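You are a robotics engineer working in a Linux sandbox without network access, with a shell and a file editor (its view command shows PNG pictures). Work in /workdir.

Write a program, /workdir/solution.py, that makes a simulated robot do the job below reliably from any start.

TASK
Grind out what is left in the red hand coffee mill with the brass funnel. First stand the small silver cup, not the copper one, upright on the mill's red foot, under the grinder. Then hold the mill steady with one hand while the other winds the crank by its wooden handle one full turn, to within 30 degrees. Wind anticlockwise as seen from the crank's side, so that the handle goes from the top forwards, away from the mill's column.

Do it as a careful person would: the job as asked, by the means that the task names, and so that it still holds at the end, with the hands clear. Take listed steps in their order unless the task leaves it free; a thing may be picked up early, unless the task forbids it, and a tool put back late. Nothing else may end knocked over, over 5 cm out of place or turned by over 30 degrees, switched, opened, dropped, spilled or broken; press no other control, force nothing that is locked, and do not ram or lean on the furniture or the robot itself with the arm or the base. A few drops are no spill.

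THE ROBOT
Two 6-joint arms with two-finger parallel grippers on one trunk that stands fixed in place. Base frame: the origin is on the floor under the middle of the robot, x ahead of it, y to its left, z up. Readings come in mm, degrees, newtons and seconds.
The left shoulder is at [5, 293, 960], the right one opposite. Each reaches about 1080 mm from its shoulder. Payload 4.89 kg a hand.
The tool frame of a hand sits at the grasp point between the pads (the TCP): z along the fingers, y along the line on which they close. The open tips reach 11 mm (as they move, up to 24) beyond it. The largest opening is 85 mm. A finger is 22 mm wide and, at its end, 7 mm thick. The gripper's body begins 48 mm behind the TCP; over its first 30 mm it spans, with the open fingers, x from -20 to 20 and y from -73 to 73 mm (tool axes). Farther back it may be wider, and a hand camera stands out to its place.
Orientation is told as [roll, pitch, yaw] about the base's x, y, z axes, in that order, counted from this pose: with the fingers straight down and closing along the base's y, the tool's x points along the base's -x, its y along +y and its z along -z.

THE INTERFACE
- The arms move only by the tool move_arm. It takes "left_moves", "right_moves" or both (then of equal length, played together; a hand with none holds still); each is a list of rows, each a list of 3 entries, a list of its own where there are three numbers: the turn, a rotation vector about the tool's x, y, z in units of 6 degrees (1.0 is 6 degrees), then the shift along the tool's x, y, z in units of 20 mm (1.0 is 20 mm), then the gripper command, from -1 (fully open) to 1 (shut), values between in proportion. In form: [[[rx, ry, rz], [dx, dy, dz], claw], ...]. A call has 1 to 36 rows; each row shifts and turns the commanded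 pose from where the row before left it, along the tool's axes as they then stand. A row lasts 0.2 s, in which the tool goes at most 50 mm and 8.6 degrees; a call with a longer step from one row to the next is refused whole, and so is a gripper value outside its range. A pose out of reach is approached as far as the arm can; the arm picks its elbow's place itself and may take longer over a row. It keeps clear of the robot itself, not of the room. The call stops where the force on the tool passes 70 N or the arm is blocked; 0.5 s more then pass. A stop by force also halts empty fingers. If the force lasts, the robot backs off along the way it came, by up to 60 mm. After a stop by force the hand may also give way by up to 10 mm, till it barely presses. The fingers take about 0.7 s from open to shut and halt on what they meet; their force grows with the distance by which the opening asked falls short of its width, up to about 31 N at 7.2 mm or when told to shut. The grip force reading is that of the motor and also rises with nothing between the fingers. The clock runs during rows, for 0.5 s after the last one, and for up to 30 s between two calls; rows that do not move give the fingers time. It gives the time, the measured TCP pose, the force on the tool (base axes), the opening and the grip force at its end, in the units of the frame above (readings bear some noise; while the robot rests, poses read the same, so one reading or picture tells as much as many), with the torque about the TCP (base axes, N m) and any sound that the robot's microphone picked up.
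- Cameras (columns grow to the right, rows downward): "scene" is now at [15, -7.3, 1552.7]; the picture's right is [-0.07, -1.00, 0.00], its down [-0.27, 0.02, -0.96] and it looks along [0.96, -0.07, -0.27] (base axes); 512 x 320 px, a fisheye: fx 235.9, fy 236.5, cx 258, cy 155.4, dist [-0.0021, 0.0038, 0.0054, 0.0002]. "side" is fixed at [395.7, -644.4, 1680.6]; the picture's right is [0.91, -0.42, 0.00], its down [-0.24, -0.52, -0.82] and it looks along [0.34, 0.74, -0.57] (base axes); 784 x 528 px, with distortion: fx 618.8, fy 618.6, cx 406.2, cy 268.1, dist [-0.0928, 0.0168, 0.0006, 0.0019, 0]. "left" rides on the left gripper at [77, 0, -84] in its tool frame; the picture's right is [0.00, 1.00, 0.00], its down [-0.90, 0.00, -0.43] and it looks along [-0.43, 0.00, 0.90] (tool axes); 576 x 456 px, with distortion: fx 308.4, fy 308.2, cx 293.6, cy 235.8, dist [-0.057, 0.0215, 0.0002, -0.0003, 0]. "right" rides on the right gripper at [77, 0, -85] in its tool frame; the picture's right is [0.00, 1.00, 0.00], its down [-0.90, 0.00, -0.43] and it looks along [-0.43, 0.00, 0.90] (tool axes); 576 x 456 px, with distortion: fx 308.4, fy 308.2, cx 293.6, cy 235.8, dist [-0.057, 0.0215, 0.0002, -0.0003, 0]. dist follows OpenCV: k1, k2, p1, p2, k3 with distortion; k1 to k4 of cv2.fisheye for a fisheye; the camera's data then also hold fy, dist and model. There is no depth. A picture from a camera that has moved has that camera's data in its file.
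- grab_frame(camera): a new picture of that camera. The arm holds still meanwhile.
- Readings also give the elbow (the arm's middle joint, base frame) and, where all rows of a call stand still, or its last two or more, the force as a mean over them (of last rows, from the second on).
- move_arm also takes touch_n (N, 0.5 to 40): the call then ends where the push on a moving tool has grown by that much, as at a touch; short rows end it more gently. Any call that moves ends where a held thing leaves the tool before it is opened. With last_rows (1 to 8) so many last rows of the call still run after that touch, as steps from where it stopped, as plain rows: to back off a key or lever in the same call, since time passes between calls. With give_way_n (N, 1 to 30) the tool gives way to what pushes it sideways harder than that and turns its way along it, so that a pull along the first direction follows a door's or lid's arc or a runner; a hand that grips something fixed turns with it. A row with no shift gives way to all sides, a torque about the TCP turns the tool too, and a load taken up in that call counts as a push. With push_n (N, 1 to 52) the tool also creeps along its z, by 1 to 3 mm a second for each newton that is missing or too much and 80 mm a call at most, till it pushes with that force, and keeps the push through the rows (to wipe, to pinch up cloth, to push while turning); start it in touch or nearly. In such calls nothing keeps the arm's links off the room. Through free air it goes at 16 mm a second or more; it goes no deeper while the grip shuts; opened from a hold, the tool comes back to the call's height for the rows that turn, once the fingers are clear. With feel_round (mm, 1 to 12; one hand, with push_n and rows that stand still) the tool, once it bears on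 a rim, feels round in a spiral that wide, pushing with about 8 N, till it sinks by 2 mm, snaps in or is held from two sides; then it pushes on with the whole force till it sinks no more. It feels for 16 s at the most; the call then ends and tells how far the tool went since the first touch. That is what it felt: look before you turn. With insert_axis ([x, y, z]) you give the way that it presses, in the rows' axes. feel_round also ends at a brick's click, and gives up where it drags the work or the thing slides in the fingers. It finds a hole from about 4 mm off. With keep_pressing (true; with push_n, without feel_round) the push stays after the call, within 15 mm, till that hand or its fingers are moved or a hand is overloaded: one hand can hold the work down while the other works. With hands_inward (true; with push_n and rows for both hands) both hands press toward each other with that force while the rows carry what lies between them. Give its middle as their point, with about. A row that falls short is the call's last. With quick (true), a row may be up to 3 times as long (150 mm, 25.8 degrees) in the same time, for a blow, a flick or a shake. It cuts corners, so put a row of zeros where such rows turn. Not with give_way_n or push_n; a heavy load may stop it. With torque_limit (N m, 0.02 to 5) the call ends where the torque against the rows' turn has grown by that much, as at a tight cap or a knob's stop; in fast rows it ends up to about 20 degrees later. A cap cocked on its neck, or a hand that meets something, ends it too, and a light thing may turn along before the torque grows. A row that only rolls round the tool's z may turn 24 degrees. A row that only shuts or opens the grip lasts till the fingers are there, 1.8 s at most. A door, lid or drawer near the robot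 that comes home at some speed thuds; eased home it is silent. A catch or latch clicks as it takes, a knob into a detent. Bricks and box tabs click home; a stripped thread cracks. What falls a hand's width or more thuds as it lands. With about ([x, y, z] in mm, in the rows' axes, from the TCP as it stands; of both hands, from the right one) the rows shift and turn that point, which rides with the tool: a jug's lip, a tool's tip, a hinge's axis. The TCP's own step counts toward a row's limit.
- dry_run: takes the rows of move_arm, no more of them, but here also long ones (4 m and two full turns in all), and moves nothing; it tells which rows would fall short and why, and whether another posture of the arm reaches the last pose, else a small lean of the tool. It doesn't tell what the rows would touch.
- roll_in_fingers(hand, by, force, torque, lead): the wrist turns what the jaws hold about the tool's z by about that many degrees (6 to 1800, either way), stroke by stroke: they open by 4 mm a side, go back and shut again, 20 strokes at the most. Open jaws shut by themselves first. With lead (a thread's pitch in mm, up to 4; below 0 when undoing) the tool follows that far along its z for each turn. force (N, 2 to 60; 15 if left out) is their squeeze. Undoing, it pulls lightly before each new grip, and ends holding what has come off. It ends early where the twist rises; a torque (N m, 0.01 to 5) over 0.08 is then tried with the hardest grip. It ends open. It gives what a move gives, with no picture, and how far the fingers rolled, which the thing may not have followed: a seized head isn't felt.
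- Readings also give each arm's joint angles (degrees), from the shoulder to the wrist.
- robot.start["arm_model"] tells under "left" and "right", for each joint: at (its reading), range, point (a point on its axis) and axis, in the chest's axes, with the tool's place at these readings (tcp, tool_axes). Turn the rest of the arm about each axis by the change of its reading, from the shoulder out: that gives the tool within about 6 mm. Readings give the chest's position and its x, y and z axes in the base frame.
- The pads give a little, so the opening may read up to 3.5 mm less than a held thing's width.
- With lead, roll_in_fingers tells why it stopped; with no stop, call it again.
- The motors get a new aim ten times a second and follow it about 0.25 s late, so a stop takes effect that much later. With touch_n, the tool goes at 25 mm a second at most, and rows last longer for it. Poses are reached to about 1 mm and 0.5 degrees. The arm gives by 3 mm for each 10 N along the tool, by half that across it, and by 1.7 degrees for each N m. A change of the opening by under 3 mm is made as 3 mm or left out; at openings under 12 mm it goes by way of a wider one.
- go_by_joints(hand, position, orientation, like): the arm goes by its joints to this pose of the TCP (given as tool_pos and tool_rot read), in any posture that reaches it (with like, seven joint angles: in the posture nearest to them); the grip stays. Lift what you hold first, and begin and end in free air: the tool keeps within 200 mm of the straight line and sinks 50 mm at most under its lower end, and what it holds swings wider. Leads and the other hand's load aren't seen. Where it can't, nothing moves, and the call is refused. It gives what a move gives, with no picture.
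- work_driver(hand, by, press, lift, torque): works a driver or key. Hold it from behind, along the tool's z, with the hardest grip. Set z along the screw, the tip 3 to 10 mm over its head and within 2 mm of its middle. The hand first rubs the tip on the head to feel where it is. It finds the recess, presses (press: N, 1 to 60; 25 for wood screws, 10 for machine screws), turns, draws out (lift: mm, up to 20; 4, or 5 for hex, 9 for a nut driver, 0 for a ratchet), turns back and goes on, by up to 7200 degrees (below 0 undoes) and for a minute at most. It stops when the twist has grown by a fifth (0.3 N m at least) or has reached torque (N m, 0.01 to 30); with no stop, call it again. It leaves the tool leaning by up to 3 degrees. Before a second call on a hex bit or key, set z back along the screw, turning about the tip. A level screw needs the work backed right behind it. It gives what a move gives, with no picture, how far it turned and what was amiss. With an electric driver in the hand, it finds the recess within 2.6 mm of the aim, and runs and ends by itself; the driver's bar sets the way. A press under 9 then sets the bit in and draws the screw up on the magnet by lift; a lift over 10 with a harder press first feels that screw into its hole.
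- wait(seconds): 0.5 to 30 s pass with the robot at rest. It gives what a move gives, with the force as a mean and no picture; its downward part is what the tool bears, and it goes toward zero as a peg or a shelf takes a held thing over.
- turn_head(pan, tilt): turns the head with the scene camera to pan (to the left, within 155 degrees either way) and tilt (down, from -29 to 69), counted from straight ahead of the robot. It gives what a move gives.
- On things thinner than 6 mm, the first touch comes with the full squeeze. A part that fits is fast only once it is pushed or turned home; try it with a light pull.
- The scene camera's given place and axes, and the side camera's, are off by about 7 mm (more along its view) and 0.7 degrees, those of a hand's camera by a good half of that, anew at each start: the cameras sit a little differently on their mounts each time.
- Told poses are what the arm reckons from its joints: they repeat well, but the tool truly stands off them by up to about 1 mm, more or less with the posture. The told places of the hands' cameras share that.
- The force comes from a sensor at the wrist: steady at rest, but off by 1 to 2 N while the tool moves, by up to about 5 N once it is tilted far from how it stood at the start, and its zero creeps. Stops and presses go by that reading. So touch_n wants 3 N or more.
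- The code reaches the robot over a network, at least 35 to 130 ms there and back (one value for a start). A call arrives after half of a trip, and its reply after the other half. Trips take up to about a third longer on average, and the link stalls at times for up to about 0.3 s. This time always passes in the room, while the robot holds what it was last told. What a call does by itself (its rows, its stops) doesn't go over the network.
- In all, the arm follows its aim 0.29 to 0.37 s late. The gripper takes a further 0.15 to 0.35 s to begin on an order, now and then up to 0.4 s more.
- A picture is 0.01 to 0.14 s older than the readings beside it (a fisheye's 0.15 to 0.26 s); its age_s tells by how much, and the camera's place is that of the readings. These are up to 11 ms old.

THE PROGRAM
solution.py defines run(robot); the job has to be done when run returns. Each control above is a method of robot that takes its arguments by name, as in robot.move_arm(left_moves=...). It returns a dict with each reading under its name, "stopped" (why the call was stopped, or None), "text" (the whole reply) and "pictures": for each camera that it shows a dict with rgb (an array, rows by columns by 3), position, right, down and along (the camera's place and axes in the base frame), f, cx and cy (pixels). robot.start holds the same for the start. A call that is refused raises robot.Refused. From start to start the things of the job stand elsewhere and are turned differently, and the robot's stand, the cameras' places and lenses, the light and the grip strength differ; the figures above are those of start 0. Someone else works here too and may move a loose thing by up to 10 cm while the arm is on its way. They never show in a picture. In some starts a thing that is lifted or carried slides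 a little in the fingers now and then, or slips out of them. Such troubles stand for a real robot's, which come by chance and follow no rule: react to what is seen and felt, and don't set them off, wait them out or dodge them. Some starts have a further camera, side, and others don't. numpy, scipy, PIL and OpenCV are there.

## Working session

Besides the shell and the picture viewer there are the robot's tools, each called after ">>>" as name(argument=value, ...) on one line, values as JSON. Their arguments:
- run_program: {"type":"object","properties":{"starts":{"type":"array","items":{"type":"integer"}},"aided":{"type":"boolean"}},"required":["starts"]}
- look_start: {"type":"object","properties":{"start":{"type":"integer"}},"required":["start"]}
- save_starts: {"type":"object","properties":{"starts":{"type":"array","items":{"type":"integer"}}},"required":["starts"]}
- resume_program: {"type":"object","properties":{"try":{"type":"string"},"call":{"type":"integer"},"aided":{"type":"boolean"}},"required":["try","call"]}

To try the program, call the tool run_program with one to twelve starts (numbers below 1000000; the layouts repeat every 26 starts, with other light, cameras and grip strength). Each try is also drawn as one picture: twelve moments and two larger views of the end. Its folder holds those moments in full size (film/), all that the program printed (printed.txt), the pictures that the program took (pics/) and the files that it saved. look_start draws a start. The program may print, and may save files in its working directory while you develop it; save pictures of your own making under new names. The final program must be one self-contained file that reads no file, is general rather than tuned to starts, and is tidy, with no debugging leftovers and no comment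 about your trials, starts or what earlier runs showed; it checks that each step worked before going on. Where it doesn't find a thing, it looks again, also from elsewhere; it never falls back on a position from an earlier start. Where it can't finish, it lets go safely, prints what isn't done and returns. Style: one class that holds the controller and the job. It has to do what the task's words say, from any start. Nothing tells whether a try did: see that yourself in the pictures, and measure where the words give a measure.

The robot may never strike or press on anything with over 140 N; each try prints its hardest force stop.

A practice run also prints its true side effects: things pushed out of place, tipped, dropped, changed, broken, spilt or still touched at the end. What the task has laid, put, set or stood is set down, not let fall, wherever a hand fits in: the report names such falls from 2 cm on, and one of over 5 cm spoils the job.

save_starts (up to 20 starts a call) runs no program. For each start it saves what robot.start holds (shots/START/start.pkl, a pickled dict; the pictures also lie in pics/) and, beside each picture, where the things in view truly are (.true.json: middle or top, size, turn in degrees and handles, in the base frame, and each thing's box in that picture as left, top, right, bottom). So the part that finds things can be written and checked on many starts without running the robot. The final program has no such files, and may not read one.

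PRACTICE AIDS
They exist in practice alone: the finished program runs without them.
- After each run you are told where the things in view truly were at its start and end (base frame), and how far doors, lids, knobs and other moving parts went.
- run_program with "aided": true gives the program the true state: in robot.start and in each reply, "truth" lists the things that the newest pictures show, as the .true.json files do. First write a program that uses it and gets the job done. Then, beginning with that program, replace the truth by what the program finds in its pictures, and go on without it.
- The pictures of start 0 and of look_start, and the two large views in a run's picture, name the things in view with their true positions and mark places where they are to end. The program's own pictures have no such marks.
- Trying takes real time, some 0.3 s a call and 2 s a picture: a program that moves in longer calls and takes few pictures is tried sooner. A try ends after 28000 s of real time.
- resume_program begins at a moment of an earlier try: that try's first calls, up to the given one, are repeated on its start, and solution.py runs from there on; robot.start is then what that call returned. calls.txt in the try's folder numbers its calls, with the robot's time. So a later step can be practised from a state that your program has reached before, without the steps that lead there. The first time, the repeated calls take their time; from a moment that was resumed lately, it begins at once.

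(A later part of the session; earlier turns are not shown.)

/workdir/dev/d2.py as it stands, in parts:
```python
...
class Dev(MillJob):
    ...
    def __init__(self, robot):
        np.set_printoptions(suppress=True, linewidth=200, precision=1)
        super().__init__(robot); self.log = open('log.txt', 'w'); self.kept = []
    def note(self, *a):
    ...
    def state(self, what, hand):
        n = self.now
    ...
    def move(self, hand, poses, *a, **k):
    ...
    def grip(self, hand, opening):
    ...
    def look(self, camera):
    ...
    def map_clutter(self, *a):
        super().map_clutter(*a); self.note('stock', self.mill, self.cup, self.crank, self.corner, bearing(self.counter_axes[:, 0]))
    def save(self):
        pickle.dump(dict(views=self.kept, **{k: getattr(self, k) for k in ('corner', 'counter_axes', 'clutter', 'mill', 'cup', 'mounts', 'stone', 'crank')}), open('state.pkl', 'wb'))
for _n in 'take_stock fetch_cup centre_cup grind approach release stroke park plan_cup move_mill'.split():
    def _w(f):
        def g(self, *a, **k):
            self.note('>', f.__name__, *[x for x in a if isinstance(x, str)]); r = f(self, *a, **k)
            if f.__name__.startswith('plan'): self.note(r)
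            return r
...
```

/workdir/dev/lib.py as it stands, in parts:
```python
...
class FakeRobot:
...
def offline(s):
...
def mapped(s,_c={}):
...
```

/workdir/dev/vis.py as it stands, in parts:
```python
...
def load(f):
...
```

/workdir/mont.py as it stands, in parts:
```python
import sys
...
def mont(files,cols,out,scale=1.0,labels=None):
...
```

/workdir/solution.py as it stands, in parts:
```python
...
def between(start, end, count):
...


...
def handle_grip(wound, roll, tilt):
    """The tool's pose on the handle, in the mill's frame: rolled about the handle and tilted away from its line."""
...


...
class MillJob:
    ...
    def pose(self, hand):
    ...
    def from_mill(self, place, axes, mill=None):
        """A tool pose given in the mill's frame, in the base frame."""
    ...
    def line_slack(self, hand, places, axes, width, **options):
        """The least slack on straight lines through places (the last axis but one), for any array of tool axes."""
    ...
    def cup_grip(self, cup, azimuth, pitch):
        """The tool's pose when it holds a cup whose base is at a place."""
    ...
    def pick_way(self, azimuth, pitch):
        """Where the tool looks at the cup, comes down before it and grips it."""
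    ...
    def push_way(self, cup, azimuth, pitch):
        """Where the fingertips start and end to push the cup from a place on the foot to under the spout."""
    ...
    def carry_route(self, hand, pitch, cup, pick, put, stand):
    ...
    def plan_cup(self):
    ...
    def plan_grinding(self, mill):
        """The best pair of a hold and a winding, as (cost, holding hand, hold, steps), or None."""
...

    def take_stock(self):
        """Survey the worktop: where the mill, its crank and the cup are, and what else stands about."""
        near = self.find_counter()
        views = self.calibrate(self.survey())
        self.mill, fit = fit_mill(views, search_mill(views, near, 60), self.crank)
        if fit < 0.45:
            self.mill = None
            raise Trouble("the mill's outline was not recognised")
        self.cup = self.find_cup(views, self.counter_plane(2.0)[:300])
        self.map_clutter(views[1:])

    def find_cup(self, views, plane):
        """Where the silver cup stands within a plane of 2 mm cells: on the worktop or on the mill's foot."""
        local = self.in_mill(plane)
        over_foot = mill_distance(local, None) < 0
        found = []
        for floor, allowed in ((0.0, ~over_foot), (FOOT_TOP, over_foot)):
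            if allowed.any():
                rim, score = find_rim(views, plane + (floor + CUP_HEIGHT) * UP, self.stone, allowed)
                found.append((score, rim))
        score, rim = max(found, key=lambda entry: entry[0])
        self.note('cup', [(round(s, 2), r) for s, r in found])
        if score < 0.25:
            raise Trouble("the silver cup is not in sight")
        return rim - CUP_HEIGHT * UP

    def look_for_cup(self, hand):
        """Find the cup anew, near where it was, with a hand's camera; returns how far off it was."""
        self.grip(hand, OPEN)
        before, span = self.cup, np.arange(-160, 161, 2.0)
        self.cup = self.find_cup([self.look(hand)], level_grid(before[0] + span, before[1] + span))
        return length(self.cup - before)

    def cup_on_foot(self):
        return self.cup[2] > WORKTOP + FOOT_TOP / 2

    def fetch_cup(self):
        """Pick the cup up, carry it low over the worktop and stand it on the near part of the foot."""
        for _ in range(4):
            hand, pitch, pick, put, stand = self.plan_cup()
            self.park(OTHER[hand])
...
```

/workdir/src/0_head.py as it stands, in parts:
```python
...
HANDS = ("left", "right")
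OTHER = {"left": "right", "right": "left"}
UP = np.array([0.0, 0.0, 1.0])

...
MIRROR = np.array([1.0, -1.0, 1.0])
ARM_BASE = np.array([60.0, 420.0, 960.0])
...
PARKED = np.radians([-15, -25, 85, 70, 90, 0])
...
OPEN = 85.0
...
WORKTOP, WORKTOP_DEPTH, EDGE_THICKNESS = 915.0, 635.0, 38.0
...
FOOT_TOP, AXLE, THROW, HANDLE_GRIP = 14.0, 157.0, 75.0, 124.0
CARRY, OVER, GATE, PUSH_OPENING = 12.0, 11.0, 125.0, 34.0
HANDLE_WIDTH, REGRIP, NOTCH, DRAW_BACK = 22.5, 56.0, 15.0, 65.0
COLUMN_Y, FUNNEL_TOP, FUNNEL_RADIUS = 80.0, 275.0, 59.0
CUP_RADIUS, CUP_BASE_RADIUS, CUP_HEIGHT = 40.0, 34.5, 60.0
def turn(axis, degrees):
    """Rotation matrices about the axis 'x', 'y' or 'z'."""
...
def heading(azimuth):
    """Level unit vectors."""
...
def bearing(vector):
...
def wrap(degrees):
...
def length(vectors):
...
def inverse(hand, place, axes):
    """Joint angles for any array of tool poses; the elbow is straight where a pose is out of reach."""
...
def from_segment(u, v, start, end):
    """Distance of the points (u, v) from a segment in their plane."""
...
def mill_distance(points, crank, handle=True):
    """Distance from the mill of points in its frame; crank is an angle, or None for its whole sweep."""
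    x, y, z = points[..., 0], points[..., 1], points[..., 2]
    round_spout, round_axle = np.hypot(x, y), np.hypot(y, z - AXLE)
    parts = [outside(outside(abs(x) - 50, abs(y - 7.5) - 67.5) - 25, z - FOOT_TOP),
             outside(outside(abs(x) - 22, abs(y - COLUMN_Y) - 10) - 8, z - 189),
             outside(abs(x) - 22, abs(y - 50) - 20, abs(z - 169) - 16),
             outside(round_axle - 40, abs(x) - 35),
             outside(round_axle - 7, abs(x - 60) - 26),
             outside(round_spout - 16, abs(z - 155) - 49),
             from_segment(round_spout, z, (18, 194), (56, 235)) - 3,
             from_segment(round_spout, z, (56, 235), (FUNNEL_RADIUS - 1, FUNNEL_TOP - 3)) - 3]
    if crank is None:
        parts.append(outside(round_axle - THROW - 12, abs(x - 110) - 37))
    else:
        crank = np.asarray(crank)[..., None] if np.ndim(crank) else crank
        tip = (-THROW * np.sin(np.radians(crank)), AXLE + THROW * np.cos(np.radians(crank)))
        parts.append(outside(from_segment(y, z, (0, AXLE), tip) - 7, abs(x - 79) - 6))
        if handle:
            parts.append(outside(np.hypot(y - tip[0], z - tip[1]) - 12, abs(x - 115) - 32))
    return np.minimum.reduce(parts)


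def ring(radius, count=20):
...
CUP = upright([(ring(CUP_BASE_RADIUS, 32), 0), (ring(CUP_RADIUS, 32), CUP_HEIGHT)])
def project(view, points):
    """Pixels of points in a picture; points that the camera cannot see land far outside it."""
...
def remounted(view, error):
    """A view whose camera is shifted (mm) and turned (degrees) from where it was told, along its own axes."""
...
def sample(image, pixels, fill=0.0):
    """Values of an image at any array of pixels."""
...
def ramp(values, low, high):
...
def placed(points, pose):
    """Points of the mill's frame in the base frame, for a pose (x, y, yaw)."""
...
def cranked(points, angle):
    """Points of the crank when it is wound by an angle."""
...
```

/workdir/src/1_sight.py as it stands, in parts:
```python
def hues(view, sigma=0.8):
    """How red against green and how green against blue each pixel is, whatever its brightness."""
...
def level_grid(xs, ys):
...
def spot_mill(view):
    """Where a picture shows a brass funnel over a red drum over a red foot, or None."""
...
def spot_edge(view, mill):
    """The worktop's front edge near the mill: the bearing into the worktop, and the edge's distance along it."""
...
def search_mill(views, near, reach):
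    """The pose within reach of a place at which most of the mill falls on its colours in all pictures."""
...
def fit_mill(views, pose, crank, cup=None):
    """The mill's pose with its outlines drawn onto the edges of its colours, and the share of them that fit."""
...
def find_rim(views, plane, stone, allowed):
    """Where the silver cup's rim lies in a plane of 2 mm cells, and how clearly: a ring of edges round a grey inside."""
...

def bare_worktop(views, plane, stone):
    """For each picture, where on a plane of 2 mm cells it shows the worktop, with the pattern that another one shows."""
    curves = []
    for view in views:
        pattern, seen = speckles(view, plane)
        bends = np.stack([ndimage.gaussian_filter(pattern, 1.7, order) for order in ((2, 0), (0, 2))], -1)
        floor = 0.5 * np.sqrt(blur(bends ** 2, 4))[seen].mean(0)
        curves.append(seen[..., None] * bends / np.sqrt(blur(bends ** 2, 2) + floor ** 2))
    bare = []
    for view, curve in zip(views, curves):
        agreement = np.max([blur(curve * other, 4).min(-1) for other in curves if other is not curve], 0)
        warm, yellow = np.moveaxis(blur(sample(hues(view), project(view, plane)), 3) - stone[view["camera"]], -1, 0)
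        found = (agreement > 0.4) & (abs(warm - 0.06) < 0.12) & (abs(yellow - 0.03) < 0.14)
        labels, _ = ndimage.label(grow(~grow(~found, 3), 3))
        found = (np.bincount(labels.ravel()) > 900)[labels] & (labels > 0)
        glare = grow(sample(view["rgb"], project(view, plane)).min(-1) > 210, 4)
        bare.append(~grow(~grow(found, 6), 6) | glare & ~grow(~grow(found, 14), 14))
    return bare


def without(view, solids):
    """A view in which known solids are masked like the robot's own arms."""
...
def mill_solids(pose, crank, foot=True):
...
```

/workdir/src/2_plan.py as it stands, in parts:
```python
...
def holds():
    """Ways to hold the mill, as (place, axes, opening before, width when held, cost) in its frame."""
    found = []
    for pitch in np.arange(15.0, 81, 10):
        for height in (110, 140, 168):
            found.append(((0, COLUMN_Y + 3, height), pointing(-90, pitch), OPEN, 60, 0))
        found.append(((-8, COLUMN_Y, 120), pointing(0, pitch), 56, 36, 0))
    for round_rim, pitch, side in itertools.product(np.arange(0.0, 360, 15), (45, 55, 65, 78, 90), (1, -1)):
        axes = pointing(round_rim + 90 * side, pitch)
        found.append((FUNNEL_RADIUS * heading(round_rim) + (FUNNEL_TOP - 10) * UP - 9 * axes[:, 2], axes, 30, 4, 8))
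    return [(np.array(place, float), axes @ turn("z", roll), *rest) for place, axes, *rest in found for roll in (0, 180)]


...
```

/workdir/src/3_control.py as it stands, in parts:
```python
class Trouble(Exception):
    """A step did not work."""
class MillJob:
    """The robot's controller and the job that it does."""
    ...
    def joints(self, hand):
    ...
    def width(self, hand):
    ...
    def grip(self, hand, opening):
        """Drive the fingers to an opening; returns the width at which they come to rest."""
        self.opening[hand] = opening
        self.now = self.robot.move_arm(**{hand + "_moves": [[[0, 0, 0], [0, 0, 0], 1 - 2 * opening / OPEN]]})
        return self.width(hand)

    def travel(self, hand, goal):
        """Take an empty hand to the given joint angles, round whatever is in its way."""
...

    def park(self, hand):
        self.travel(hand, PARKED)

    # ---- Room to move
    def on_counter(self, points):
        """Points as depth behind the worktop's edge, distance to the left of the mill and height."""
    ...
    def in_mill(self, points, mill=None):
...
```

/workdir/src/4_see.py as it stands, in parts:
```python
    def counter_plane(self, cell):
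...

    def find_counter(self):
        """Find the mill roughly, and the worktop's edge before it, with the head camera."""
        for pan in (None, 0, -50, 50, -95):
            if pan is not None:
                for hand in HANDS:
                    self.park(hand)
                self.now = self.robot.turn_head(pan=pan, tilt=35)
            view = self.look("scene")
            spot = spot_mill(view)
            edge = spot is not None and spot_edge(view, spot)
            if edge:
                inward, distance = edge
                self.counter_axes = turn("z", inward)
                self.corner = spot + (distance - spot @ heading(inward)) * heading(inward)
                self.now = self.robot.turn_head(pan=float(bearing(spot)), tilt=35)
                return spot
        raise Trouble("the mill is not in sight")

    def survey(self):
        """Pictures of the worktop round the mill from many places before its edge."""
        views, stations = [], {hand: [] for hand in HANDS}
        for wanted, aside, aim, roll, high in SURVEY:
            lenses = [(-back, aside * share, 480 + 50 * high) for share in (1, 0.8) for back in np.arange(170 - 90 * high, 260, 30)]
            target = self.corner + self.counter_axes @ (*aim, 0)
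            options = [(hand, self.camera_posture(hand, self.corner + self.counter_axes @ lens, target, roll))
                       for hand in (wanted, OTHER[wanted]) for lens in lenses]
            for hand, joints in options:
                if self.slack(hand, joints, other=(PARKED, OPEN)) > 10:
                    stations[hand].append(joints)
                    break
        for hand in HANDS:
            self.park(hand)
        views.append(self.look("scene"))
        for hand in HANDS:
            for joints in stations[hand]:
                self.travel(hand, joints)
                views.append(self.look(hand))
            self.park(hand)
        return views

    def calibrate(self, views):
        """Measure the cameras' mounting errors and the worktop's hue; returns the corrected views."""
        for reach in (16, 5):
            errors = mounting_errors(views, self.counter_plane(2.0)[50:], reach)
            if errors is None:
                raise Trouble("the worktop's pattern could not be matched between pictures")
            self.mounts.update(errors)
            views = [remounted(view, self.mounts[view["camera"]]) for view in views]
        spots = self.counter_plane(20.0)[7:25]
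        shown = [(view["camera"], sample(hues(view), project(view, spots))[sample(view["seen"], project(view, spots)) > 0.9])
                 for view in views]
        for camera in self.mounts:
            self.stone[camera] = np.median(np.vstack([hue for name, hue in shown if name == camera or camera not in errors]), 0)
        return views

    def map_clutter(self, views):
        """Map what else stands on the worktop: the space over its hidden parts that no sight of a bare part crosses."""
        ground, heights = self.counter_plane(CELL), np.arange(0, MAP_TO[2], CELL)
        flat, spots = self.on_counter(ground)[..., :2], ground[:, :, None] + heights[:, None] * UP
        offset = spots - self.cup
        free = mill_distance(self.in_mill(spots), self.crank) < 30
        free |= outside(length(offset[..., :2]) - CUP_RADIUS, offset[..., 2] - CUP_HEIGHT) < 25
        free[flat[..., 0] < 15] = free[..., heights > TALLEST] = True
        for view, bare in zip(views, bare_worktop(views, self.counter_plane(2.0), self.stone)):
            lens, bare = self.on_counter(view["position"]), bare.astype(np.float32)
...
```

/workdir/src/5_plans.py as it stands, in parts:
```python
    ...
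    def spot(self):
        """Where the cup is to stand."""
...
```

```bash
cd /workdir; cat runs/015_start12/log.txt | sed -E 's/ T \[[^]]*\]//; s/move err \[[^]]*\]/mv/; s/ +/ /g' | cut -c1-200
```

```text
193.2 start right [ 630.3 -163.6 1054.9] F [-1.8 -3.8 3.8] w 22.1 23.1 | F [-2.1 4.1 -1.1] w 6.7 CUP [764.0, -67.0, 959.0] 68.0 0 MILL [763.0, -103.0, 1053.0] 180.0 0 CR 254.0
194.6 mv right [ 630.4 -165.4 1072.9] F [-11. -4.2 0.4] w 22.1 23.0 | F [-1.4 4. -0.9] w 6.7 CUP [764.0, -67.0, 959.0] 68.0 0 MILL [763.0, -103.0, 1053.0] 180.0 0 CR 268.4
196.0 mv right [ 630.6 -162.5 1091.8] F [-11. -4.4 1.3] w 22.1 23.0 | F [-0.9 3.9 -0.8] w 6.7 CUP [764.0, -67.0, 959.0] 68.0 0 MILL [763.0, -103.0, 1053.0] 180.0 0 CR 283.5
197.3 mv right [ 630.6 -154.9 1109.3] F [-8.7 -4.9 0. ] w 22.1 22.1 | F [-0.6 3.7 -0.9] w 6.7 CUP [764.0, -67.0, 959.0] 68.0 0 MILL [763.0, -103.0, 1053.0] 180.0 0 CR 298.9
198.8 mv right [ 630.8 -142.5 1124.4] F [-10. -4.1 -1.5] w 22.1 22.7 | F [-0.4 3.7 -0.9] w 6.7 CUP [764.0, -67.0, 959.0] 68.0 0 MILL [763.0, -103.0, 1053.0] 180.0 0 CR 314.3
200.1 mv right [ 631.2 -126.4 1135.5] F [-10.7 -5.3 -0.5] w 22.1 22.9 | F [ 1.5 2.6 -0.9] w 6.7 CUP [764.0, -67.0, 959.0] 68.0 0 MILL [763.0, -103.0, 1053.0] 179.0 0 CR 330.0
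201.5 mv right [ 631.4 -108.8 1141.9] F [-10.8 -5.2 -3.4] w 22.1 22.5 | F [ 1.2 2.2 -0.7] w 6.7 CUP [764.0, -67.0, 959.0] 68.0 0 MILL [763.0, -103.0, 1053.0] 179.0 0 CR 344.9
203.0 mv right [ 632. -89.8 1143.8] F [-10.5 -5.7 -3.8] w 22.1 22.0 | F [ 3.2 1.4 -1.1] w 6.7 CUP [764.0, -66.0, 959.0] 68.0 0 MILL [763.0, -103.0, 1053.0] 179.0 0 CR 359.9
205.5 wait right [ 632.1 -89.7 1143.8] F [-10. -4.7 -4.3] w 22.1 23.3 | F [ 1.6 3. -0.7] w 6.7 CUP [764.0, -66.0, 959.0] 68.0 0 MILL [764.0, -103.0, 1053.0] 179.0 0 CR 359.9
208.1 wait right [ 632.1 -89.7 1143.8] F [-9.4 -4.7 -4. ] w 22.1 22.9 | F [ 2.6 2.6 -1.1] w 6.7 CUP [765.0, -66.0, 959.0] 68.0 0 MILL [764.0, -103.0, 1053.0] 179.0 0 CR 359.9
210.6 wait right [ 632.2 -89.6 1143.8] F [-9.8 -4.5 -3.2] w 22.1 22.8 | F [ 2.5 2.8 -0.9] w 6.7 CUP [765.0, -66.0, 959.0] 68.0 0 MILL [764.0, -103.0, 1053.0] 179.0 0 CR 359.9
212.4 grip 56 right [ 632.3 -89.6 1143.7] F [-1.1 -4.7 3.9] w 56.4 0.0 | F [ 1.6 2.9 -0.8] w 6.7 CUP [765.0, -66.0, 959.0] 68.0 0 MILL [764.0, -103.0, 1053.0] 179.0 0 CR 359.9
214.8 grip 30 left [ 799.3 -53.2 1188.9] F [-0.1 1.3 -1. ] w 30.5 0.0 | F [-1. -4.5 3.9] w 56.4 CUP [765.0, -66.0, 959.0] 68.0 0 MILL [764.0, -103.0, 1053.0] 179.0 0 CR 359.9
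```

```bash
cd /workdir; cat >> dev/lib.py <<'E'
def tried(run):
    d=pickle.load(open(glob.glob(f'/workdir/runs/{run}*/state.pkl')[0],'rb'))
    for v in d['views']: v['seen']=v['seen'].astype(np.float32)/255
    J=MillJob(FakeRobot())
    for k in d:
        if k!='views': setattr(J,k,d[k])
    return J,[remounted(v,J.mounts[v['camera']]) for v in d['views']]
def overlay(v,solids,zoom=1,around=None,size=150):
    im=cv2.resize(v['rgb'],None,fx=zoom,fy=zoom,interpolation=cv2.INTER_CUBIC)
    for so in solids: cv2.polylines(im,[cv2.convexHull(np.round(((project(v,so)+.5)*zoom-.5)*16).clip(-2e5,2e5).astype(np.int32))],True,(0,255,0),1,cv2.LINE_AA,4)
    if around is not None:
        c=(project(v,around)*zoom).astype(int); im=np.pad(im,((size*2,)*2,(size*2,)*2,(0,0)))[c[1]+size:c[1]+3*size,c[0]+size:c[0]+3*size]
    return im
E
rm -f v/a.png; cat > dev/t13.py <<'E'
exec(open('dev/lib.py').read())
J,V=tried('012')
mont([overlay(V[i],[CUP+J.spot()],z,J.spot()+30*UP,200) for i,z in ((15,3),(16,8),(17,3),(18,8))],4,'v/a.png')
E
python dev/t13.py
```

```text
(no output)
```

View /workdir/v/a.png

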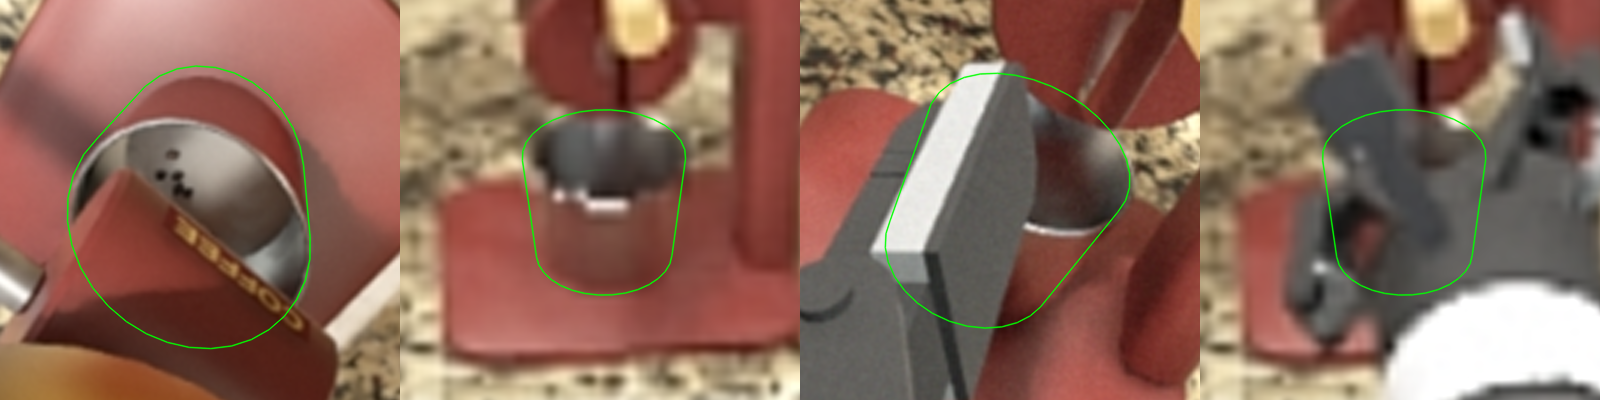

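```bash
cd /workdir; cat src/*.py dev/d2.py > solution.py; cat >> solution.py <<'E'
def run(robot):
    job = Dev(robot); job.mill = np.array([763.4, -94.5, 179.0]); job.opening = dict(left=0., right=0.)
    job.now = dict(job.now, truth=robot.grab_frame(camera='side')['truth']); job.state('start', 'right')
    P = lambda *s: job.from_mill(*handle_grip(*map(float, s)))
    def go(psi, ws):
        st = [np.array([w, w + psi, 30.]) for w in ws]
        for a, b in zip(st, st[1:]):
            job.move('right', [P(*s) for s in between(a, b, 4)[1:]], loaded=True)
    go(-150, np.arange(135., 181, 15))
    job.grip('right', 56); job.aim['right'] = job.pose('right')
    job.move('right', [P(180, r, 30) for r in (30, 15, 0, -15, -30)], touch_n=12)
    job.grip('right', 0)
    go(150, np.arange(180., 256, 15))
    job.grip('right', 56)
E
```

```text
(no output)
```

>>> resume_program(try="012_start12", call=90, aided=true)

```text
start 12: the program ran to its end; ended at 190 s after 13 calls; force stops 0; side effects: mill is still touched; picture: runs/016_start12/film.png
truly, at the start (base frame, mm): grounds cup middle [698.0, 244.0, 945.0], turned 152.0 degrees; coffee mill foot top [763.0, -95.0, 929.0], turned 180.0 degrees; coffee mill middle [763.0, -103.0, 1053.0], turned 180.0 degrees; coffee mill crank middle [664.0, -95.0, 1129.0], turned to -0.0 degrees (shut 0.0, open 360.0)
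truly, at the end (base frame, mm): grounds cup middle [764.0, -97.0, 959.0], turned 68.0 degrees; coffee mill foot top [763.0, -95.0, 929.0], turned 180.0 degrees; coffee mill middle [763.0, -103.0, 1053.0], turned 180.0 degrees; coffee mill crank middle [663.0, -149.0, 1055.0], turned to 252.5 degrees (shut 0.0, open 360.0); carbonating bottle middle [885.0, -370.0, 1045.0], turned -90.0 degrees; soda maker head middle [895.0, -369.0, 1226.0], slid to 0.7 (shut 0.0, open 41.0); fizz button middle [885.0, -370.0, 1254.0], slid to -0.0 (shut 0.0, open 2.0); canister vent button middle [1130.0, -12.0, 1068.0], slid to -0.0 (shut 0.0, open 2.0); water pitcher middle [725.0, -517.0, 1010.0], turned -90.0 degrees; tea cabinet top drawer middle [876.0, -100.0, 778.0], slid to 0.0 (shut 0.0, open 420.0); canister pump middle [1158.0, -50.0, 1082.0], slid to -0.0 (shut 0.0, open 22.0); vacuum canister lid middle [1149.0, -50.0, 1054.0], turned to -0.0 degrees (shut 0.0, open 100.0); frother jug middle [1000.0, 185.0, 1005.0], turned -90.0 degrees; soda maker middle [935.0, -370.0, 1105.0], turned -90.0 degrees; frother button middle [922.0, 215.0, 941.0], slid to -0.0 (shut 0.0, open 2.0); milk frother base middle [980.0, 210.0, 933.0], turned -90.0 degrees
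truly, parts that move: coffee mill crank turns from 0 (shut) to 360 (open) degrees: -0 at the start, -0 to 252.5 on the way, 252.5 at the end; brewer lid turns from 0 (shut) to 95 (open) degrees: -0 at the start, -0 to -0 on the way, -0 at the end; fizz button slides from 0 (shut) to 2 (open) mm: -0 at the start, -0 to -0 on the way, -0 at the end; soda maker head slides from 0 (shut) to 41 (open) mm: 0.7 at the start, 0.7 to 0.7 on the way, 0.7 at the end; ice maker lid turns from 0 (shut) to 92 (open) degrees: -0 at the start, -0 to -0 on the way, -0 at the end; frother button slides from 0 (shut) to 2 (open) mm: -0 at the start, -0 to -0 on the way, -0 at the end; pod cabinet drawer slides from 0 (shut) to 420 (open) mm: 0 at the start, 0 to 0 on the way, 0 at the end; tea cabinet top drawer slides from 0 (shut) to 420 (open) mm: 0 at the start, 0 to 0 on the way, 0 at the end
```

```bash
cd /workdir; cat runs/016_start12/log.txt | sed -E 's/ T \[[^]]*\]//; s/move err \[[^]]*\]/mv/; s/ +/ /g' | cut -c1-200
```

```text
170.2 start right [ 635.5 -39.3 1021.9] F [-2.2 -0.3 3.2] w 22.1 22.5 | F [-2.1 3.3 -0.9] w 6.7 CUP [764.0, -97.0, 959.0] 68.0 0 MILL [763.0, -103.0, 1053.0] 180.0 0 CR 133.1
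171.7 mv right [ 635.2 -54.3 1009.7] F [-1.6 -0.1 3.3] w 22.1 22.8 | F [-2.3 3.5 -1. ] w 6.7 CUP [764.0, -97.0, 959.0] 68.0 0 MILL [763.0, -103.0, 1053.0] 180.0 0 CR 148.1
173.0 mv right [ 635.2 -71.7 1001.9] F [0.1 1.2 2.6] w 22.1 22.4 | F [-2.6 3.2 -0.8] w 6.7 CUP [764.0, -97.0, 959.0] 68.0 0 MILL [763.0, -103.0, 1053.0] 180.0 0 CR 163.2
174.5 mv right [635.1 -90.7 998.6] F [2.1 1. 0.8] w 22.1 22.8 | F [-3.3 3.2 -0.8] w 6.7 CUP [764.0, -97.0, 959.0] 68.0 0 MILL [763.0, -103.0, 1053.0] 180.0 0 CR 178.2
176.2 grip 56 right [635.1 -90.7 998.6] F [-1. -1.7 2.4] w 56.4 0.1 | F [-1.6 3. -1.1] w 6.7 CUP [764.0, -97.0, 959.0] 68.0 0 MILL [763.0, -103.0, 1053.0] 180.0 0 CR 178.3
179.6 mv right [ 633.1 -94.5 1001.8] F [-1.9 -2.4 3.6] w 56.4 0.0 | F [-2.4 3.7 -1. ] w 6.7 CUP [764.0, -97.0, 959.0] 68.0 0 MILL [763.0, -103.0, 1053.0] 180.0 0 CR 178.3
181.3 grip 0 right [ 633. -94.4 1001.8] F [-2.2 -2.3 3.6] w 22.1 22.5 | F [-2.2 3.7 -1.1] w 6.7 CUP [764.0, -97.0, 959.0] 68.0 0 MILL [763.0, -103.0, 1053.0] 180.0 0 CR 178.3
182.6 mv right [ 633. -111.1 1004. ] F [-3. -0.8 6.1] w 22.1 22.7 | F [-1.8 3.6 -0.9] w 6.7 CUP [764.0, -97.0, 959.0] 68.0 0 MILL [763.0, -103.0, 1053.0] 180.0 0 CR 192.2
183.9 mv right [ 633. -128.5 1010.8] F [-1.4 0.5 5.6] w 22.1 22.8 | F [-2.3 3.6 -0.8] w 6.7 CUP [764.0, -97.0, 959.0] 68.0 0 MILL [763.0, -103.0, 1053.0] 180.0 0 CR 207.4
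185.3 mv right [ 633. -142.7 1022. ] F [-0.7 2. 3.3] w 22.1 22.9 | F [-1.5 2.8 -1.2] w 6.7 CUP [764.0, -97.0, 959.0] 68.0 0 MILL [763.0, -103.0, 1053.0] 180.0 0 CR 222.3
186.6 mv right [ 632.7 -154.2 1036.5] F [-1.3 2.1 3. ] w 22.1 22.8 | F [-1.4 2.8 -1. ] w 6.7 CUP [764.0, -97.0, 959.0] 68.0 0 MILL [763.0, -103.0, 1053.0] 180.0 0 CR 237.4
187.9 mv right [ 632.7 -161.2 1053.5] F [1.5 3.3 1.9] w 22.1 23.2 | F [-1.9 2.8 -0.8] w 6.7 CUP [764.0, -97.0, 959.0] 68.0 0 MILL [763.0, -103.0, 1053.0] 180.0 0 CR 252.5
189.9 grip 56 right [ 632.7 -161.1 1053.5] F [-0.5 -2.2 2.4] w 56.4 0.0 | F [-1.1 2.9 -1. ] w 6.7 CUP [764.0, -97.0, 959.0] 68.0 0 MILL [763.0, -103.0, 1053.0] 180.0 0 CR 252.5
```

```bash
cd /workdir; cat > dev/t14.py <<'E'
exec(open('dev/lib.py').read())
for s in range(0,26,3):
    J,d=offline(s); out=[]
    for v in d['views']:
        P=placed(np.array([(x,0,232.) for x in range(92,140,6)]),J.mill); px=project(v,P); ok=sample(v['seen'],px)>.9
        if ok.sum()>5:
            h=np.median(sample(hues(v),px)[ok],0)-J.stone[v['camera']]; b=np.median(sample(v['rgb'],px)[ok].mean(-1))
            out.append(f"{v['camera'][0]}({h[0]:.2f},{h[1]:.2f},{b:.0f})")
    print(s,' '.join(out))
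E
python dev/t14.py
```

```text
0 r(0.02,0.14,202) r(-0.02,0.01,199) r(0.01,0.10,203) r(0.06,0.19,181) l(0.01,0.11,176) l(0.22,0.87,84) l(0.21,0.75,98)
3 s(0.06,0.13,193) r(0.17,0.24,104) l(0.07,0.17,180) l(0.16,0.21,104) l(0.11,0.18,146) l(0.13,0.20,127)
6 s(0.07,0.15,183) r(0.10,0.22,170) r(0.07,0.19,176) r(0.05,0.18,195) l(0.06,0.15,161) l(0.05,0.13,178) l(0.06,0.17,174) l(0.12,0.21,130) l(0.12,0.21,138)
9 s(0.12,0.17,144) r(0.11,0.20,144) r(0.08,0.17,193) r(0.08,0.17,180) r(0.09,0.17,162) r(0.07,0.13,189) r(0.10,0.18,181) r(0.13,0.22,143)
12 s(-0.06,0.01,238) r(0.02,0.19,213) r(0.16,0.23,156) r(-0.05,0.08,229) l(0.14,0.21,154) l(0.05,0.16,176) l(0.05,0.15,202)
15 s(0.01,0.11,210) r(-0.02,0.04,200) r(-0.02,0.05,195) l(-0.13,-0.08,245) l(-0.12,0.01,238) l(0.12,0.14,158) l(-0.09,0.09,228)
18 s(0.10,0.13,146) r(0.11,0.15,154) r(0.14,0.21,110) r(0.10,0.17,168) r(0.15,0.27,93) l(0.10,0.15,151)
21 s(0.08,0.17,153) r(0.11,0.17,165) r(0.05,0.17,211) r(0.15,0.17,137) r(0.08,0.13,168) r(0.17,0.22,101) l(0.07,0.13,189) l(0.06,0.12,193)
24 s(0.10,0.19,139) r(0.10,0.17,162) r(0.07,0.18,183) r(0.09,0.22,156) r(0.10,0.22,141) r(0.15,0.28,101) l(0.09,0.18,138) l(0.08,0.18,130)
```

```bash
cd /workdir; python - <<'E'
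p='/workdir/src/1_sight.py'; s=open(p).read()
s=s.replace('''def bare_worktop(''','''def find_crank(views, pose, stone):
    """The crank's angle from the top, and how clearly the pictures show its handle there as even, pale wood."""
    angles = np.arange(0, 360, 2.0)
    lines = np.array([[(x, y, AXLE + THROW + z) for x in range(92, 141, 4)] for y, z in ring(6, 6)])
    points = np.array([placed(cranked(lines, angle), pose) for angle in angles])
    score = 0
    for view in views:
        pixels = project(view, points)
        warm, yellow = np.moveaxis(sample(hues(view), pixels).mean(-2) - stone[view["camera"]], -1, 0)
        spread = np.log(sample(view["rgb"], pixels).mean(-1) + 5).std(-1)
        wood = ramp(yellow, -0.03, 0.08) * ramp(-yellow, -0.45, -0.3) * ramp(-warm, -0.32, -0.22)
        score = score + (wood * ramp(-spread, -0.12, -0.05) * sample(view["seen"], pixels).min(-1)).mean(-1)
    score = ndimage.gaussian_filter1d(score, 2, mode="wrap")
    return angles[score.argmax()], score


def bare_worktop(''')
open(p,'w').write(s)
E
cat > dev/t14.py <<'E'
exec(open('dev/lib.py').read())
for s in range(0,26):
    J,d=offline(s); o=''
    for V in (d['views'],d['views'][:1]):
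        a,sc=find_crank(V,J.mill,J.stone); o+=f" {wrap(a):4.0f} {sc.max():.2f} {sc[abs(wrap(np.arange(0,360,2)))>25].max():.2f} |"
    print(s,o)
E
python dev/t14.py | paste - -
```

```text
0     2 3.92 0.40 |    8 0.36 0.01 |	1     0 5.56 1.54 |    0 0.39 0.32 |
2    -4 3.92 0.51 |   -4 0.47 0.41 |	3     0 3.10 0.54 |    2 0.47 0.16 |
4     0 4.81 0.87 |   72 0.53 0.53 |	5    -2 4.97 1.88 |   -2 0.96 0.40 |
6    -2 5.34 0.34 |   -4 0.42 0.22 |	7    -2 5.08 0.66 |   -4 0.49 0.17 |
8     0 4.67 0.90 |    2 0.79 0.15 |	9     0 5.61 0.41 |    2 0.40 0.24 |
10     2 4.63 0.48 |    4 0.50 0.08 |	11     0 3.53 1.96 |    4 0.63 0.33 |
12     2 4.49 0.85 |    6 0.51 0.05 |	13     0 4.38 0.74 | -166 0.05 0.05 |
14     2 4.81 1.42 |  -56 1.00 1.00 |	15     4 3.78 1.20 |  -64 0.61 0.61 |
16     0 5.03 1.22 |    0 0.94 0.25 |	17    -2 1.60 1.03 |  -84 0.32 0.32 |
18     0 4.07 0.98 |    4 0.77 0.21 |	19     0 5.64 0.38 |    0 0.83 0.03 |
20     2 5.79 1.12 |    0 0.92 0.45 |	21    -4 3.96 1.14 |   -4 0.87 0.29 |
22     0 4.86 1.74 |    4 0.54 0.24 |	23     2 4.34 1.48 |   -2 0.67 0.63 |
24     0 6.50 0.52 |    0 0.91 0.35 |	25    -2 4.38 2.12 |   -4 0.83 0.56 |
```

```bash
cd /workdir; cat > dev/t15.py <<'E'
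exec(open('dev/lib.py').read())
for s in (4,5,9,10,0,15):
    J=mapped(s)
    print(s,'inward %.1f'%bearing(J.counter_axes[:,0]),'mill',J.on_counter(J.spot()).round(),'rel yaw %.0f'%wrap(J.mill[2]-bearing(J.counter_axes[:,0])),'left base',J.on_counter(ARM_BASE).round(),'right base',J.on_counter(ARM_BASE*MIRROR).round(),'cup',J.on_counter(J.cup).round())
E
python dev/t15.py; python - <<'E'
import json,glob
for s in (4,5,9,10,12):
    T={}
    for f in sorted(glob.glob(f'/workdir/shots/{s}/pics/*.true.json')):
        for t in json.load(open(f))['things']: T[t['name']]=t
    print(s,{k:(v.get('centre') or v.get('top')) for k,v in T.items()})
E
```

```text
4 inward -45.4 mill [254.  11.  14.] rel yaw 171 left base [-1085.   338.    45.] right base [-487. -252.   45.] cup [ 60. 131.   0.]
5 inward -44.4 mill [196.  -1.  14.] rel yaw 115 left base [-1060.   607.    45.] right base [-473.    7.   45.] cup [175. 373.   0.]
9 inward -44.7 mill [246.  -8.  14.] rel yaw -178 left base [-1183.   403.    45.] right base [-591. -194.   45.] cup [ 47. 174.   0.]
10 inward -44.8 mill [150.   1.  14.] rel yaw -144 left base [-861.  -31.   45.] right base [-269. -628.   45.] cup [126. 321.   0.]
0 inward -0.2 mill [102.  12.  14.] rel yaw -91 left base [-568.  527.   45.] right base [-565. -313.   45.] cup [ 14. 468.   0.]
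15 inward -1.2 mill [154.   9.  14.] rel yaw -117 left base [-557.   65.   45.] right base [-540. -774.   45.] cup [141. 263.   0.]
4 {'grounds cup': [717.0, -540.0, 945.0], 'coffee mill foot': [768.0, -762.0, 929.0], 'coffee mill': [762.0, -767.0, 1053.0], 'coffee mill crank': [710.0, -682.0, 1129.0]}
5 {'grounds cup': [779.0, -612.0, 945.0], 'coffee mill foot': [532.0, -893.0, 929.0], 'coffee mill': [525.0, -891.0, 1053.0], 'coffee mill crank': [564.0, -799.0, 1129.0]}
9 {'grounds cup': [772.0, -608.0, 945.0], 'coffee mill foot': [786.0, -877.0, 929.0], 'coffee mill': [781.0, -882.0, 1053.0], 'coffee mill crank': [714.0, -809.0, 1129.0]}
10 {'grounds cup': [1009.0, -25.0, 945.0], 'coffee mill foot': [800.0, -269.0, 929.0], 'coffee mill': [799.0, -276.0, 1053.0], 'coffee mill crank': [702.0, -253.0, 1129.0]}
12 {'grounds cup': [698.0, 244.0, 945.0], 'coffee mill foot': [763.0, -95.0, 929.0], 'coffee mill': [763.0, -103.0, 1053.0], 'coffee mill crank': [664.0, -95.0, 1129.0]}
```

```bash
cd /workdir; python - <<'E'
p='/workdir/src/1_sight.py'; s=open(p).read()
s=s.replace('''def find_crank(views, pose, stone):
    """The crank's angle from the top, and how clearly the pictures show its handle there as even, pale wood."""
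    angles = np.arange(0, 360, 2.0)
''','''def find_crank(views, pose, stone, near):
    """The crank's angle, within a quarter turn of a guess, at which the pictures show even, pale wood; or None."""
    angles = near + np.arange(-90, 91, 2.0)
''')
s=s.replace('''    score = ndimage.gaussian_filter1d(score, 2, mode="wrap")
    return angles[score.argmax()], score
''','''    score = ndimage.gaussian_filter1d(score, 2)
    best = angles[score.argmax()]
    return best if score.max() > 1.5 * score[abs(angles - best) > 25].max() + 0.3 else None
''')
open(p,'w').write(s)

p='/workdir/src/4_see.py'; s=open(p).read()
a=s.index('    def find_counter'); b=s.index('    def survey')
s=s[:a]+'''    def find_counter(self, view):
        """Set up the worktop's frame at its edge before the mill, from a head picture; returns the mill's rough place."""
        spot = spot_mill(view)
        edge = spot is not None and spot_edge(view, spot)
        if not edge:
            return None
        inward, distance = edge
        self.counter_axes = turn("z", inward)
        self.corner = spot + (distance - spot @ heading(inward)) * heading(inward)
        return spot

    def look_round(self):
        """Turn the head until it finds the mill on the worktop; returns its rough place."""
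        for pan in (None, 0, -50, 50, -95):
            if pan is not None:
                self.park(*HANDS)
                self.now = self.robot.turn_head(pan=pan, tilt=35)
            spot = self.find_counter(self.look("scene"))
            if spot is not None:
                self.now = self.robot.turn_head(pan=float(bearing(spot)), tilt=35)
                return spot
        raise Trouble("the mill is not in sight")

'''+s[b:]
s=s.replace('''        for hand in HANDS:
            self.park(hand)
        views.append''','''        self.park(*HANDS)
        views.append''')
s=s.replace('''        spots = self.counter_plane(20.0)''','''        self.find_counter(views[0])
        spots = self.counter_plane(20.0)''')
s=s.replace('''        offset = spots - self.cup
''','''        offset = spots - self.cup
''')
s+='''
    def take_stock(self):
        """Survey the worktop: where the mill, its crank and the cup are, and what else stands about."""
        near = self.look_round() if self.mill is None else self.mill
        views = self.survey()
        if not self.stone:
            views = self.calibrate(views)
        mill, fit = fit_mill(views, search_mill(views, near, 120), self.crank)
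        if fit < 0.45:
            raise Trouble("the mill's outline was not recognised")
        self.mill = mill
        crank = find_crank(views, mill, self.stone, self.crank)
        self.note('seen', mill, fit, crank)
        if crank is not None and abs(crank - self.crank) > 5:
            self.crank = crank
        self.cup = self.find_cup(views, self.counter_plane(2.0)[:300], 0.35)
        self.map_clutter(views[1:])

    def find_cup(self, views, plane, clearness):
        """Where the silver cup stands within a plane of 2 mm cells: on the worktop or on the mill's foot."""
        over_foot = mill_distance(self.in_mill(plane), None) < 0
        top = mill_solids(self.mill, self.crank)[2:]
        views = [without(view, top) for view in views]
        found = [find_rim(views, plane + (floor + CUP_HEIGHT) * UP, self.stone, allowed)
                 for floor, allowed in ((0.0, ~over_foot), (FOOT_TOP, over_foot)) if allowed.any()]
        self.note('cup', [(round(float(s), 2), r) for r, s in found])
        rim, score = max(found, key=lambda entry: entry[1])
        if score < clearness:
            raise Trouble("the silver cup is not in sight")
        return rim - CUP_HEIGHT * UP

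    def look_for_cup(self, hand):
        """Make sure with a hand's camera that the cup stands where it should, and measure its place anew."""
        self.grip(hand, OPEN)
        span = np.arange(-160, 161, 2.0)
        cup = self.find_cup([self.look(hand)], level_grid(self.cup[0] + span, self.cup[1] + span), 0.25)
        if length(cup - self.cup) > 20:
            raise Trouble("the cup is not where it was")
        self.cup = cup

    def look_for_mill(self, hand):
        """Make sure with a hand's camera and the head's that the mill stands where it did."""
        pose, fit = fit_mill([self.look(hand), self.look("scene")], self.mill, self.crank, self.cup)
        self.note('mill', (pose - self.mill).round(1), round(fit, 2))
        if fit < 0.35 or length((pose - self.mill) * [1, 1, 2]) > 12:
            raise Trouble("the mill is not where it was")
'''
open(p,'w').write(s)

p='/workdir/src/3_control.py'; s=open(p).read()
s=s.replace('''    def park(self, hand):
        self.travel(hand, PARKED)
''','''    def park(self, *hands):
        for hand in hands:
            if abs(self.joints(hand) - PARKED).max() > 0.03:
                self.travel(hand, PARKED)

    def release(self, hand):
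        """Open a hand and draw it back from what it held, the way that it came."""
        if self.way_out[hand] is not None:
            opening, offsets = self.way_out[hand]
            self.way_out[hand] = None
            self.grip(hand, opening)
            place, axes = self.aim[hand]
            self.move(hand, [(place + offset, axes) for offset in offsets], step=12)
''')
s=s.replace('''        self.opening[hand] = opening
        self.now = self.robot.move_arm(**{hand + "_moves": [[[0, 0, 0], [0, 0, 0], 1 - 2 * opening / OPEN]]})
''','''        if opening != self.opening[hand] or abs(self.width(hand) - opening) > 4:
            self.opening[hand] = opening
            self.now = self.robot.move_arm(**{hand + "_moves": [[[0, 0, 0], [0, 0, 0], 1 - 2 * opening / OPEN]]})
''')
open(p,'w').write(s)

p='/workdir/src/2_plan.py'; s=open(p).read()
s=s.replace('found.append((FUNNEL_RADIUS * heading(round_rim) + (FUNNEL_TOP - 10) * UP - 9 * axes[:, 2], axes, 30, 4, 8))','found.append((FUNNEL_WALL * heading(round_rim) + (FUNNEL_TOP - 10) * UP - 9 * axes[:, 2], axes, 34, 6, 8))')
open(p,'w').write(s)
p='/workdir/src/0_head.py'; s=open(p).read()
s=s.replace('COLUMN_Y, FUNNEL_TOP, FUNNEL_RADIUS = 80.0, 275.0, 59.0','COLUMN_Y, FUNNEL_TOP, FUNNEL_WALL = 80.0, 275.0, 55.0')
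s=s.replace('''             from_segment(round_spout, z, (18, 194), (56, 235)) - 3,
             from_segment(round_spout, z, (56, 235), (FUNNEL_RADIUS - 1, FUNNEL_TOP - 3)) - 3]''','''             from_segment(round_spout, z, (18, 194), (FUNNEL_WALL, 235)) - 4,
             from_segment(round_spout, z, (FUNNEL_WALL, 235), (FUNNEL_WALL, FUNNEL_TOP - 4)) - 5]''')
open(p,'w').write(s)
E
cat > src/6_act.py <<'E'

    # ---- The cup

    def cup_on_foot(self):
        return self.cup[2] > WORKTOP + FOOT_TOP / 2

    def cup_in_place(self):
        return self.cup is not None and self.cup_on_foot() and length(self.cup - self.spot()) < 10

    def fetch_cup(self):
        """Pick the cup up, carry it low over the worktop and stand it on the near part of the foot."""
        hand, pitch, pick, put, stand = self.plan_cup()
        self.park(OTHER[hand])
        self.grip(hand, OPEN)
        way, axes = self.pick_way(pick, pitch)
        self.travel(hand, inverse(hand, way[0], axes))
        self.look_for_cup(hand)
        way, axes = self.pick_way(pick, pitch)
        states = self.carry_route(hand, pitch, self.cup, pick, put, stand)
        if states is None:
            raise Trouble("there is no free way for the cup")
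        carry = [self.cup_grip(np.array([x, y, WORKTOP + CARRY]), azimuth, pitch) for x, y, azimuth in states]
        over = [self.cup_grip(stand - short * heading(put) + OVER * UP, put, pitch) for short in (GATE, 0)]
        try:
            if not self.move(hand, [(place, axes) for place in way[1:]], step=10, touch_n=6):
                raise Trouble("the fingers met something on their way to the cup")
            if not 70 < self.grip(hand, 66.0) < 83:
                raise Trouble("the cup is not between the fingers")
            if not (self.move(hand, carry, step=14, swing=4) and self.move(hand, over, step=10, touch_n=6)):
                raise Trouble("the cup slipped or caught on its way")
        finally:
            self.set_down(hand)
        self.cup = stand
        self.look_for_cup(hand)

    def set_down(self, hand):
        """Lower the cup, if it is held, until it stands; then draw the open hand back."""
        place, axes = self.pose(hand)
        if self.opening[hand] < OPEN and self.width(hand) > 70:
            self.move(hand, [(place * [1, 1, 0] + (WORKTOP + 30) * UP, axes)], step=2, touch_n=4)
        self.back_off(hand, OPEN)

    def back_off(self, hand, opening):
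        back = -heading(bearing(self.pose(hand)[1][:, 2]))
        self.way_out[hand] = opening, (45 * back, 70 * back + 80 * UP)
        self.release(hand)

    def centre_cup(self):
        """Push the cup along the foot with two fingertips until it is under the spout."""
        azimuth, options = bearing(self.spot() - self.cup), []
        for hand, pitch in itertools.product(HANDS, (30.0, 36.0, 45.0, 55.0, 65.0)):
            way, axes = self.push_way(self.cup, azimuth, pitch)
            slack = self.line_slack(hand, way, axes, PUSH_OPENING, other=(PARKED, OPEN), cup=False)
            nearness = length(self.pose(hand)[0] - way[0])
            options.append((min(slack, 8) - abs(pitch - 45) / 5 - nearness / 200, slack, hand, way, axes))
        _, slack, hand, way, axes = max(options, key=lambda option: option[0])
        if slack < -2:
            raise Trouble("no hand can push the cup under the grinder")
        self.park(OTHER[hand])
        self.grip(hand, PUSH_OPENING)
        self.travel(hand, inverse(hand, way[0], axes))
        self.move(hand, [(way[1], axes)], step=5, touch_n=8)
        self.cup = self.spot()
        self.back_off(hand, PUSH_OPENING)
        self.look_for_cup(hand)

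    def place_cup(self):
        if not self.cup_on_foot():
            self.fetch_cup()
        for _ in range(3):
            if self.cup_in_place():
                return
            self.centre_cup()
        raise Trouble("the cup is not under the grinder")

    # ---- The mill

    def approach(self, hand, place, axes, opening):
        """Bring open fingers round a part of the mill, at the end straight along the tool."""
        self.grip(hand, opening)
        self.travel(hand, inverse(hand, place - DRAW_BACK * axes[:, 2], axes))
        self.look_for_mill(hand)
        self.way_out[hand] = opening, [-DRAW_BACK * axes[:, 2]]
        if not self.move(hand, [(place, axes)], step=10, touch_n=8):
            raise Trouble(f"the {hand} hand met something on its way to the mill")

    def clamp(self, hand, width):
        """Shut the fingers on a part of the mill and let the hand settle where it neither pushes nor pulls."""
        self.grip(hand, 0.0)
        for _ in range(3):
            if length(self.pose(hand)[0] - self.aim[hand][0]) > 1:
                self.move(hand, [self.pose(hand)], loaded=True)
        self.check_hold(hand, width)

    def check_hold(self, hand, width):
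        if abs(self.width(hand) - width) > 4.5:
            raise Trouble(f"the {hand} hand has no hold on the mill")

    def stroke(self, hand, states, held):
        """Turn the crank through some states with its handle gripped, giving way wherever the crank does not go."""
        self.clamp(hand, HANDLE_WIDTH)
        shift = np.zeros(3)
        for start, end in zip(states, states[1:]):
            poses = [self.from_mill(*handle_grip(*state)) for state in between(start, end, 4)[1:]]
            moved = self.move(hand, [(place + shift, axes) for place, axes in poses], loaded=True)
            place, axes = self.pose(hand)
            self.way_out[hand] = REGRIP, [-DRAW_BACK * axes[:, 2]]
            _, y, z = self.in_mill(place + 6 * axes[:, 2])
            self.crank += wrap(np.degrees(np.arctan2(-y, z - AXLE)) - self.crank)
            if not moved:
                raise Trouble("the crank stuck or its handle slipped")
            self.check_hold(hand, HANDLE_WIDTH)
            self.check_hold(OTHER[hand], held)
            forwards = turn("z", self.mill[2]) @ turn("x", self.crank) @ [0, -1, 0]
            strain = place - self.aim[hand][0]
            shift += 0.5 * (strain - (strain @ forwards) * forwards)

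    def grind(self):
        """Hold the mill with one hand and wind what is left of the turn with the other."""
        plan = self.plan_grinding(self.mill)
        if plan is None:
            raise Trouble("the hands cannot reach the mill and its crank together")
        self.note(plan)
        _, holder, (place, axes, opening, width, _), steps = plan
        winder = OTHER[holder]
        self.park(winder)
        self.approach(holder, *self.from_mill(place, axes), opening)
        self.clamp(holder, width)
        for kind, group in itertools.groupby(steps, key=lambda step: step[0]):
            states = [state for _, state in group]
            if kind == 0:
                self.stroke(winder, states, width)
            elif kind == 1:
                poses = [self.from_mill(*handle_grip(*state)) for state in states]
                if self.way_out[winder] is None:
                    self.approach(winder, *poses[0], REGRIP)
                self.grip(winder, REGRIP)
                moved = len(poses) == 1 or self.move(winder, poses[1:], touch_n=12)
                self.way_out[winder] = REGRIP, [-DRAW_BACK * self.pose(winder)[1][:, 2]]
                if not moved:
                    raise Trouble("the open hand met something at the handle")
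            else:
                self.release(winder)
        self.release(holder)

    # ---- The job

    def left_to_do(self):
        steps = {"the silver cup does not stand under the grinder": self.cup_in_place(),
                 "the crank has not been wound one full turn": abs(self.crank - 360) < 15}
        return [text for text, done in steps.items() if not done]

    def work(self):
        """Survey and do what is left, round after round, until a survey shows the job done."""
        for _ in range(ROUNDS):
            try:
                self.take_stock()
                if not self.left_to_do():
                    return
                self.place_cup()
                if self.crank < 345:
                    self.grind()
            except (Trouble, self.robot.Refused) as trouble:
                print(trouble)
                self.note('TROUBLE', trouble)
                for hand in HANDS:
                    self.release(hand)
        print("Not done:", "; ".join(self.left_to_do()))
E
sed -i 's/^UP = np.array(\[0.0, 0.0, 1.0\])/&\nROUNDS = 3/' src/0_head.py
python - <<'E'
p='/workdir/dev/d2.py'; s=open(p).read()
s=s.replace("self.note('>', f.__name__, *[x for x in a if isinstance(x, str)]); r","(f.__name__ in ('park', 'release')) or self.note('>', f.__name__, *[x for x in a if isinstance(x, str)]); r")
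s=s.replace("""self.note('stock', self.mill,""","""self.maps.append((self.corner, self.counter_axes, self.clutter.astype(np.float16), self.mill, self.cup)); self.note('stock', self.mill,""")
s=s.replace("self.kept = []","self.kept = []; self.maps = []").replace("'stone', 'crank')","'stone', 'crank', 'maps')")
open(p,'w').write(s)
E
cat src/*.py dev/d2.py > solution.py; python -c "import solution"; grep -n "FUNNEL_RADIUS" solution.py
```

```text
(no output)
```

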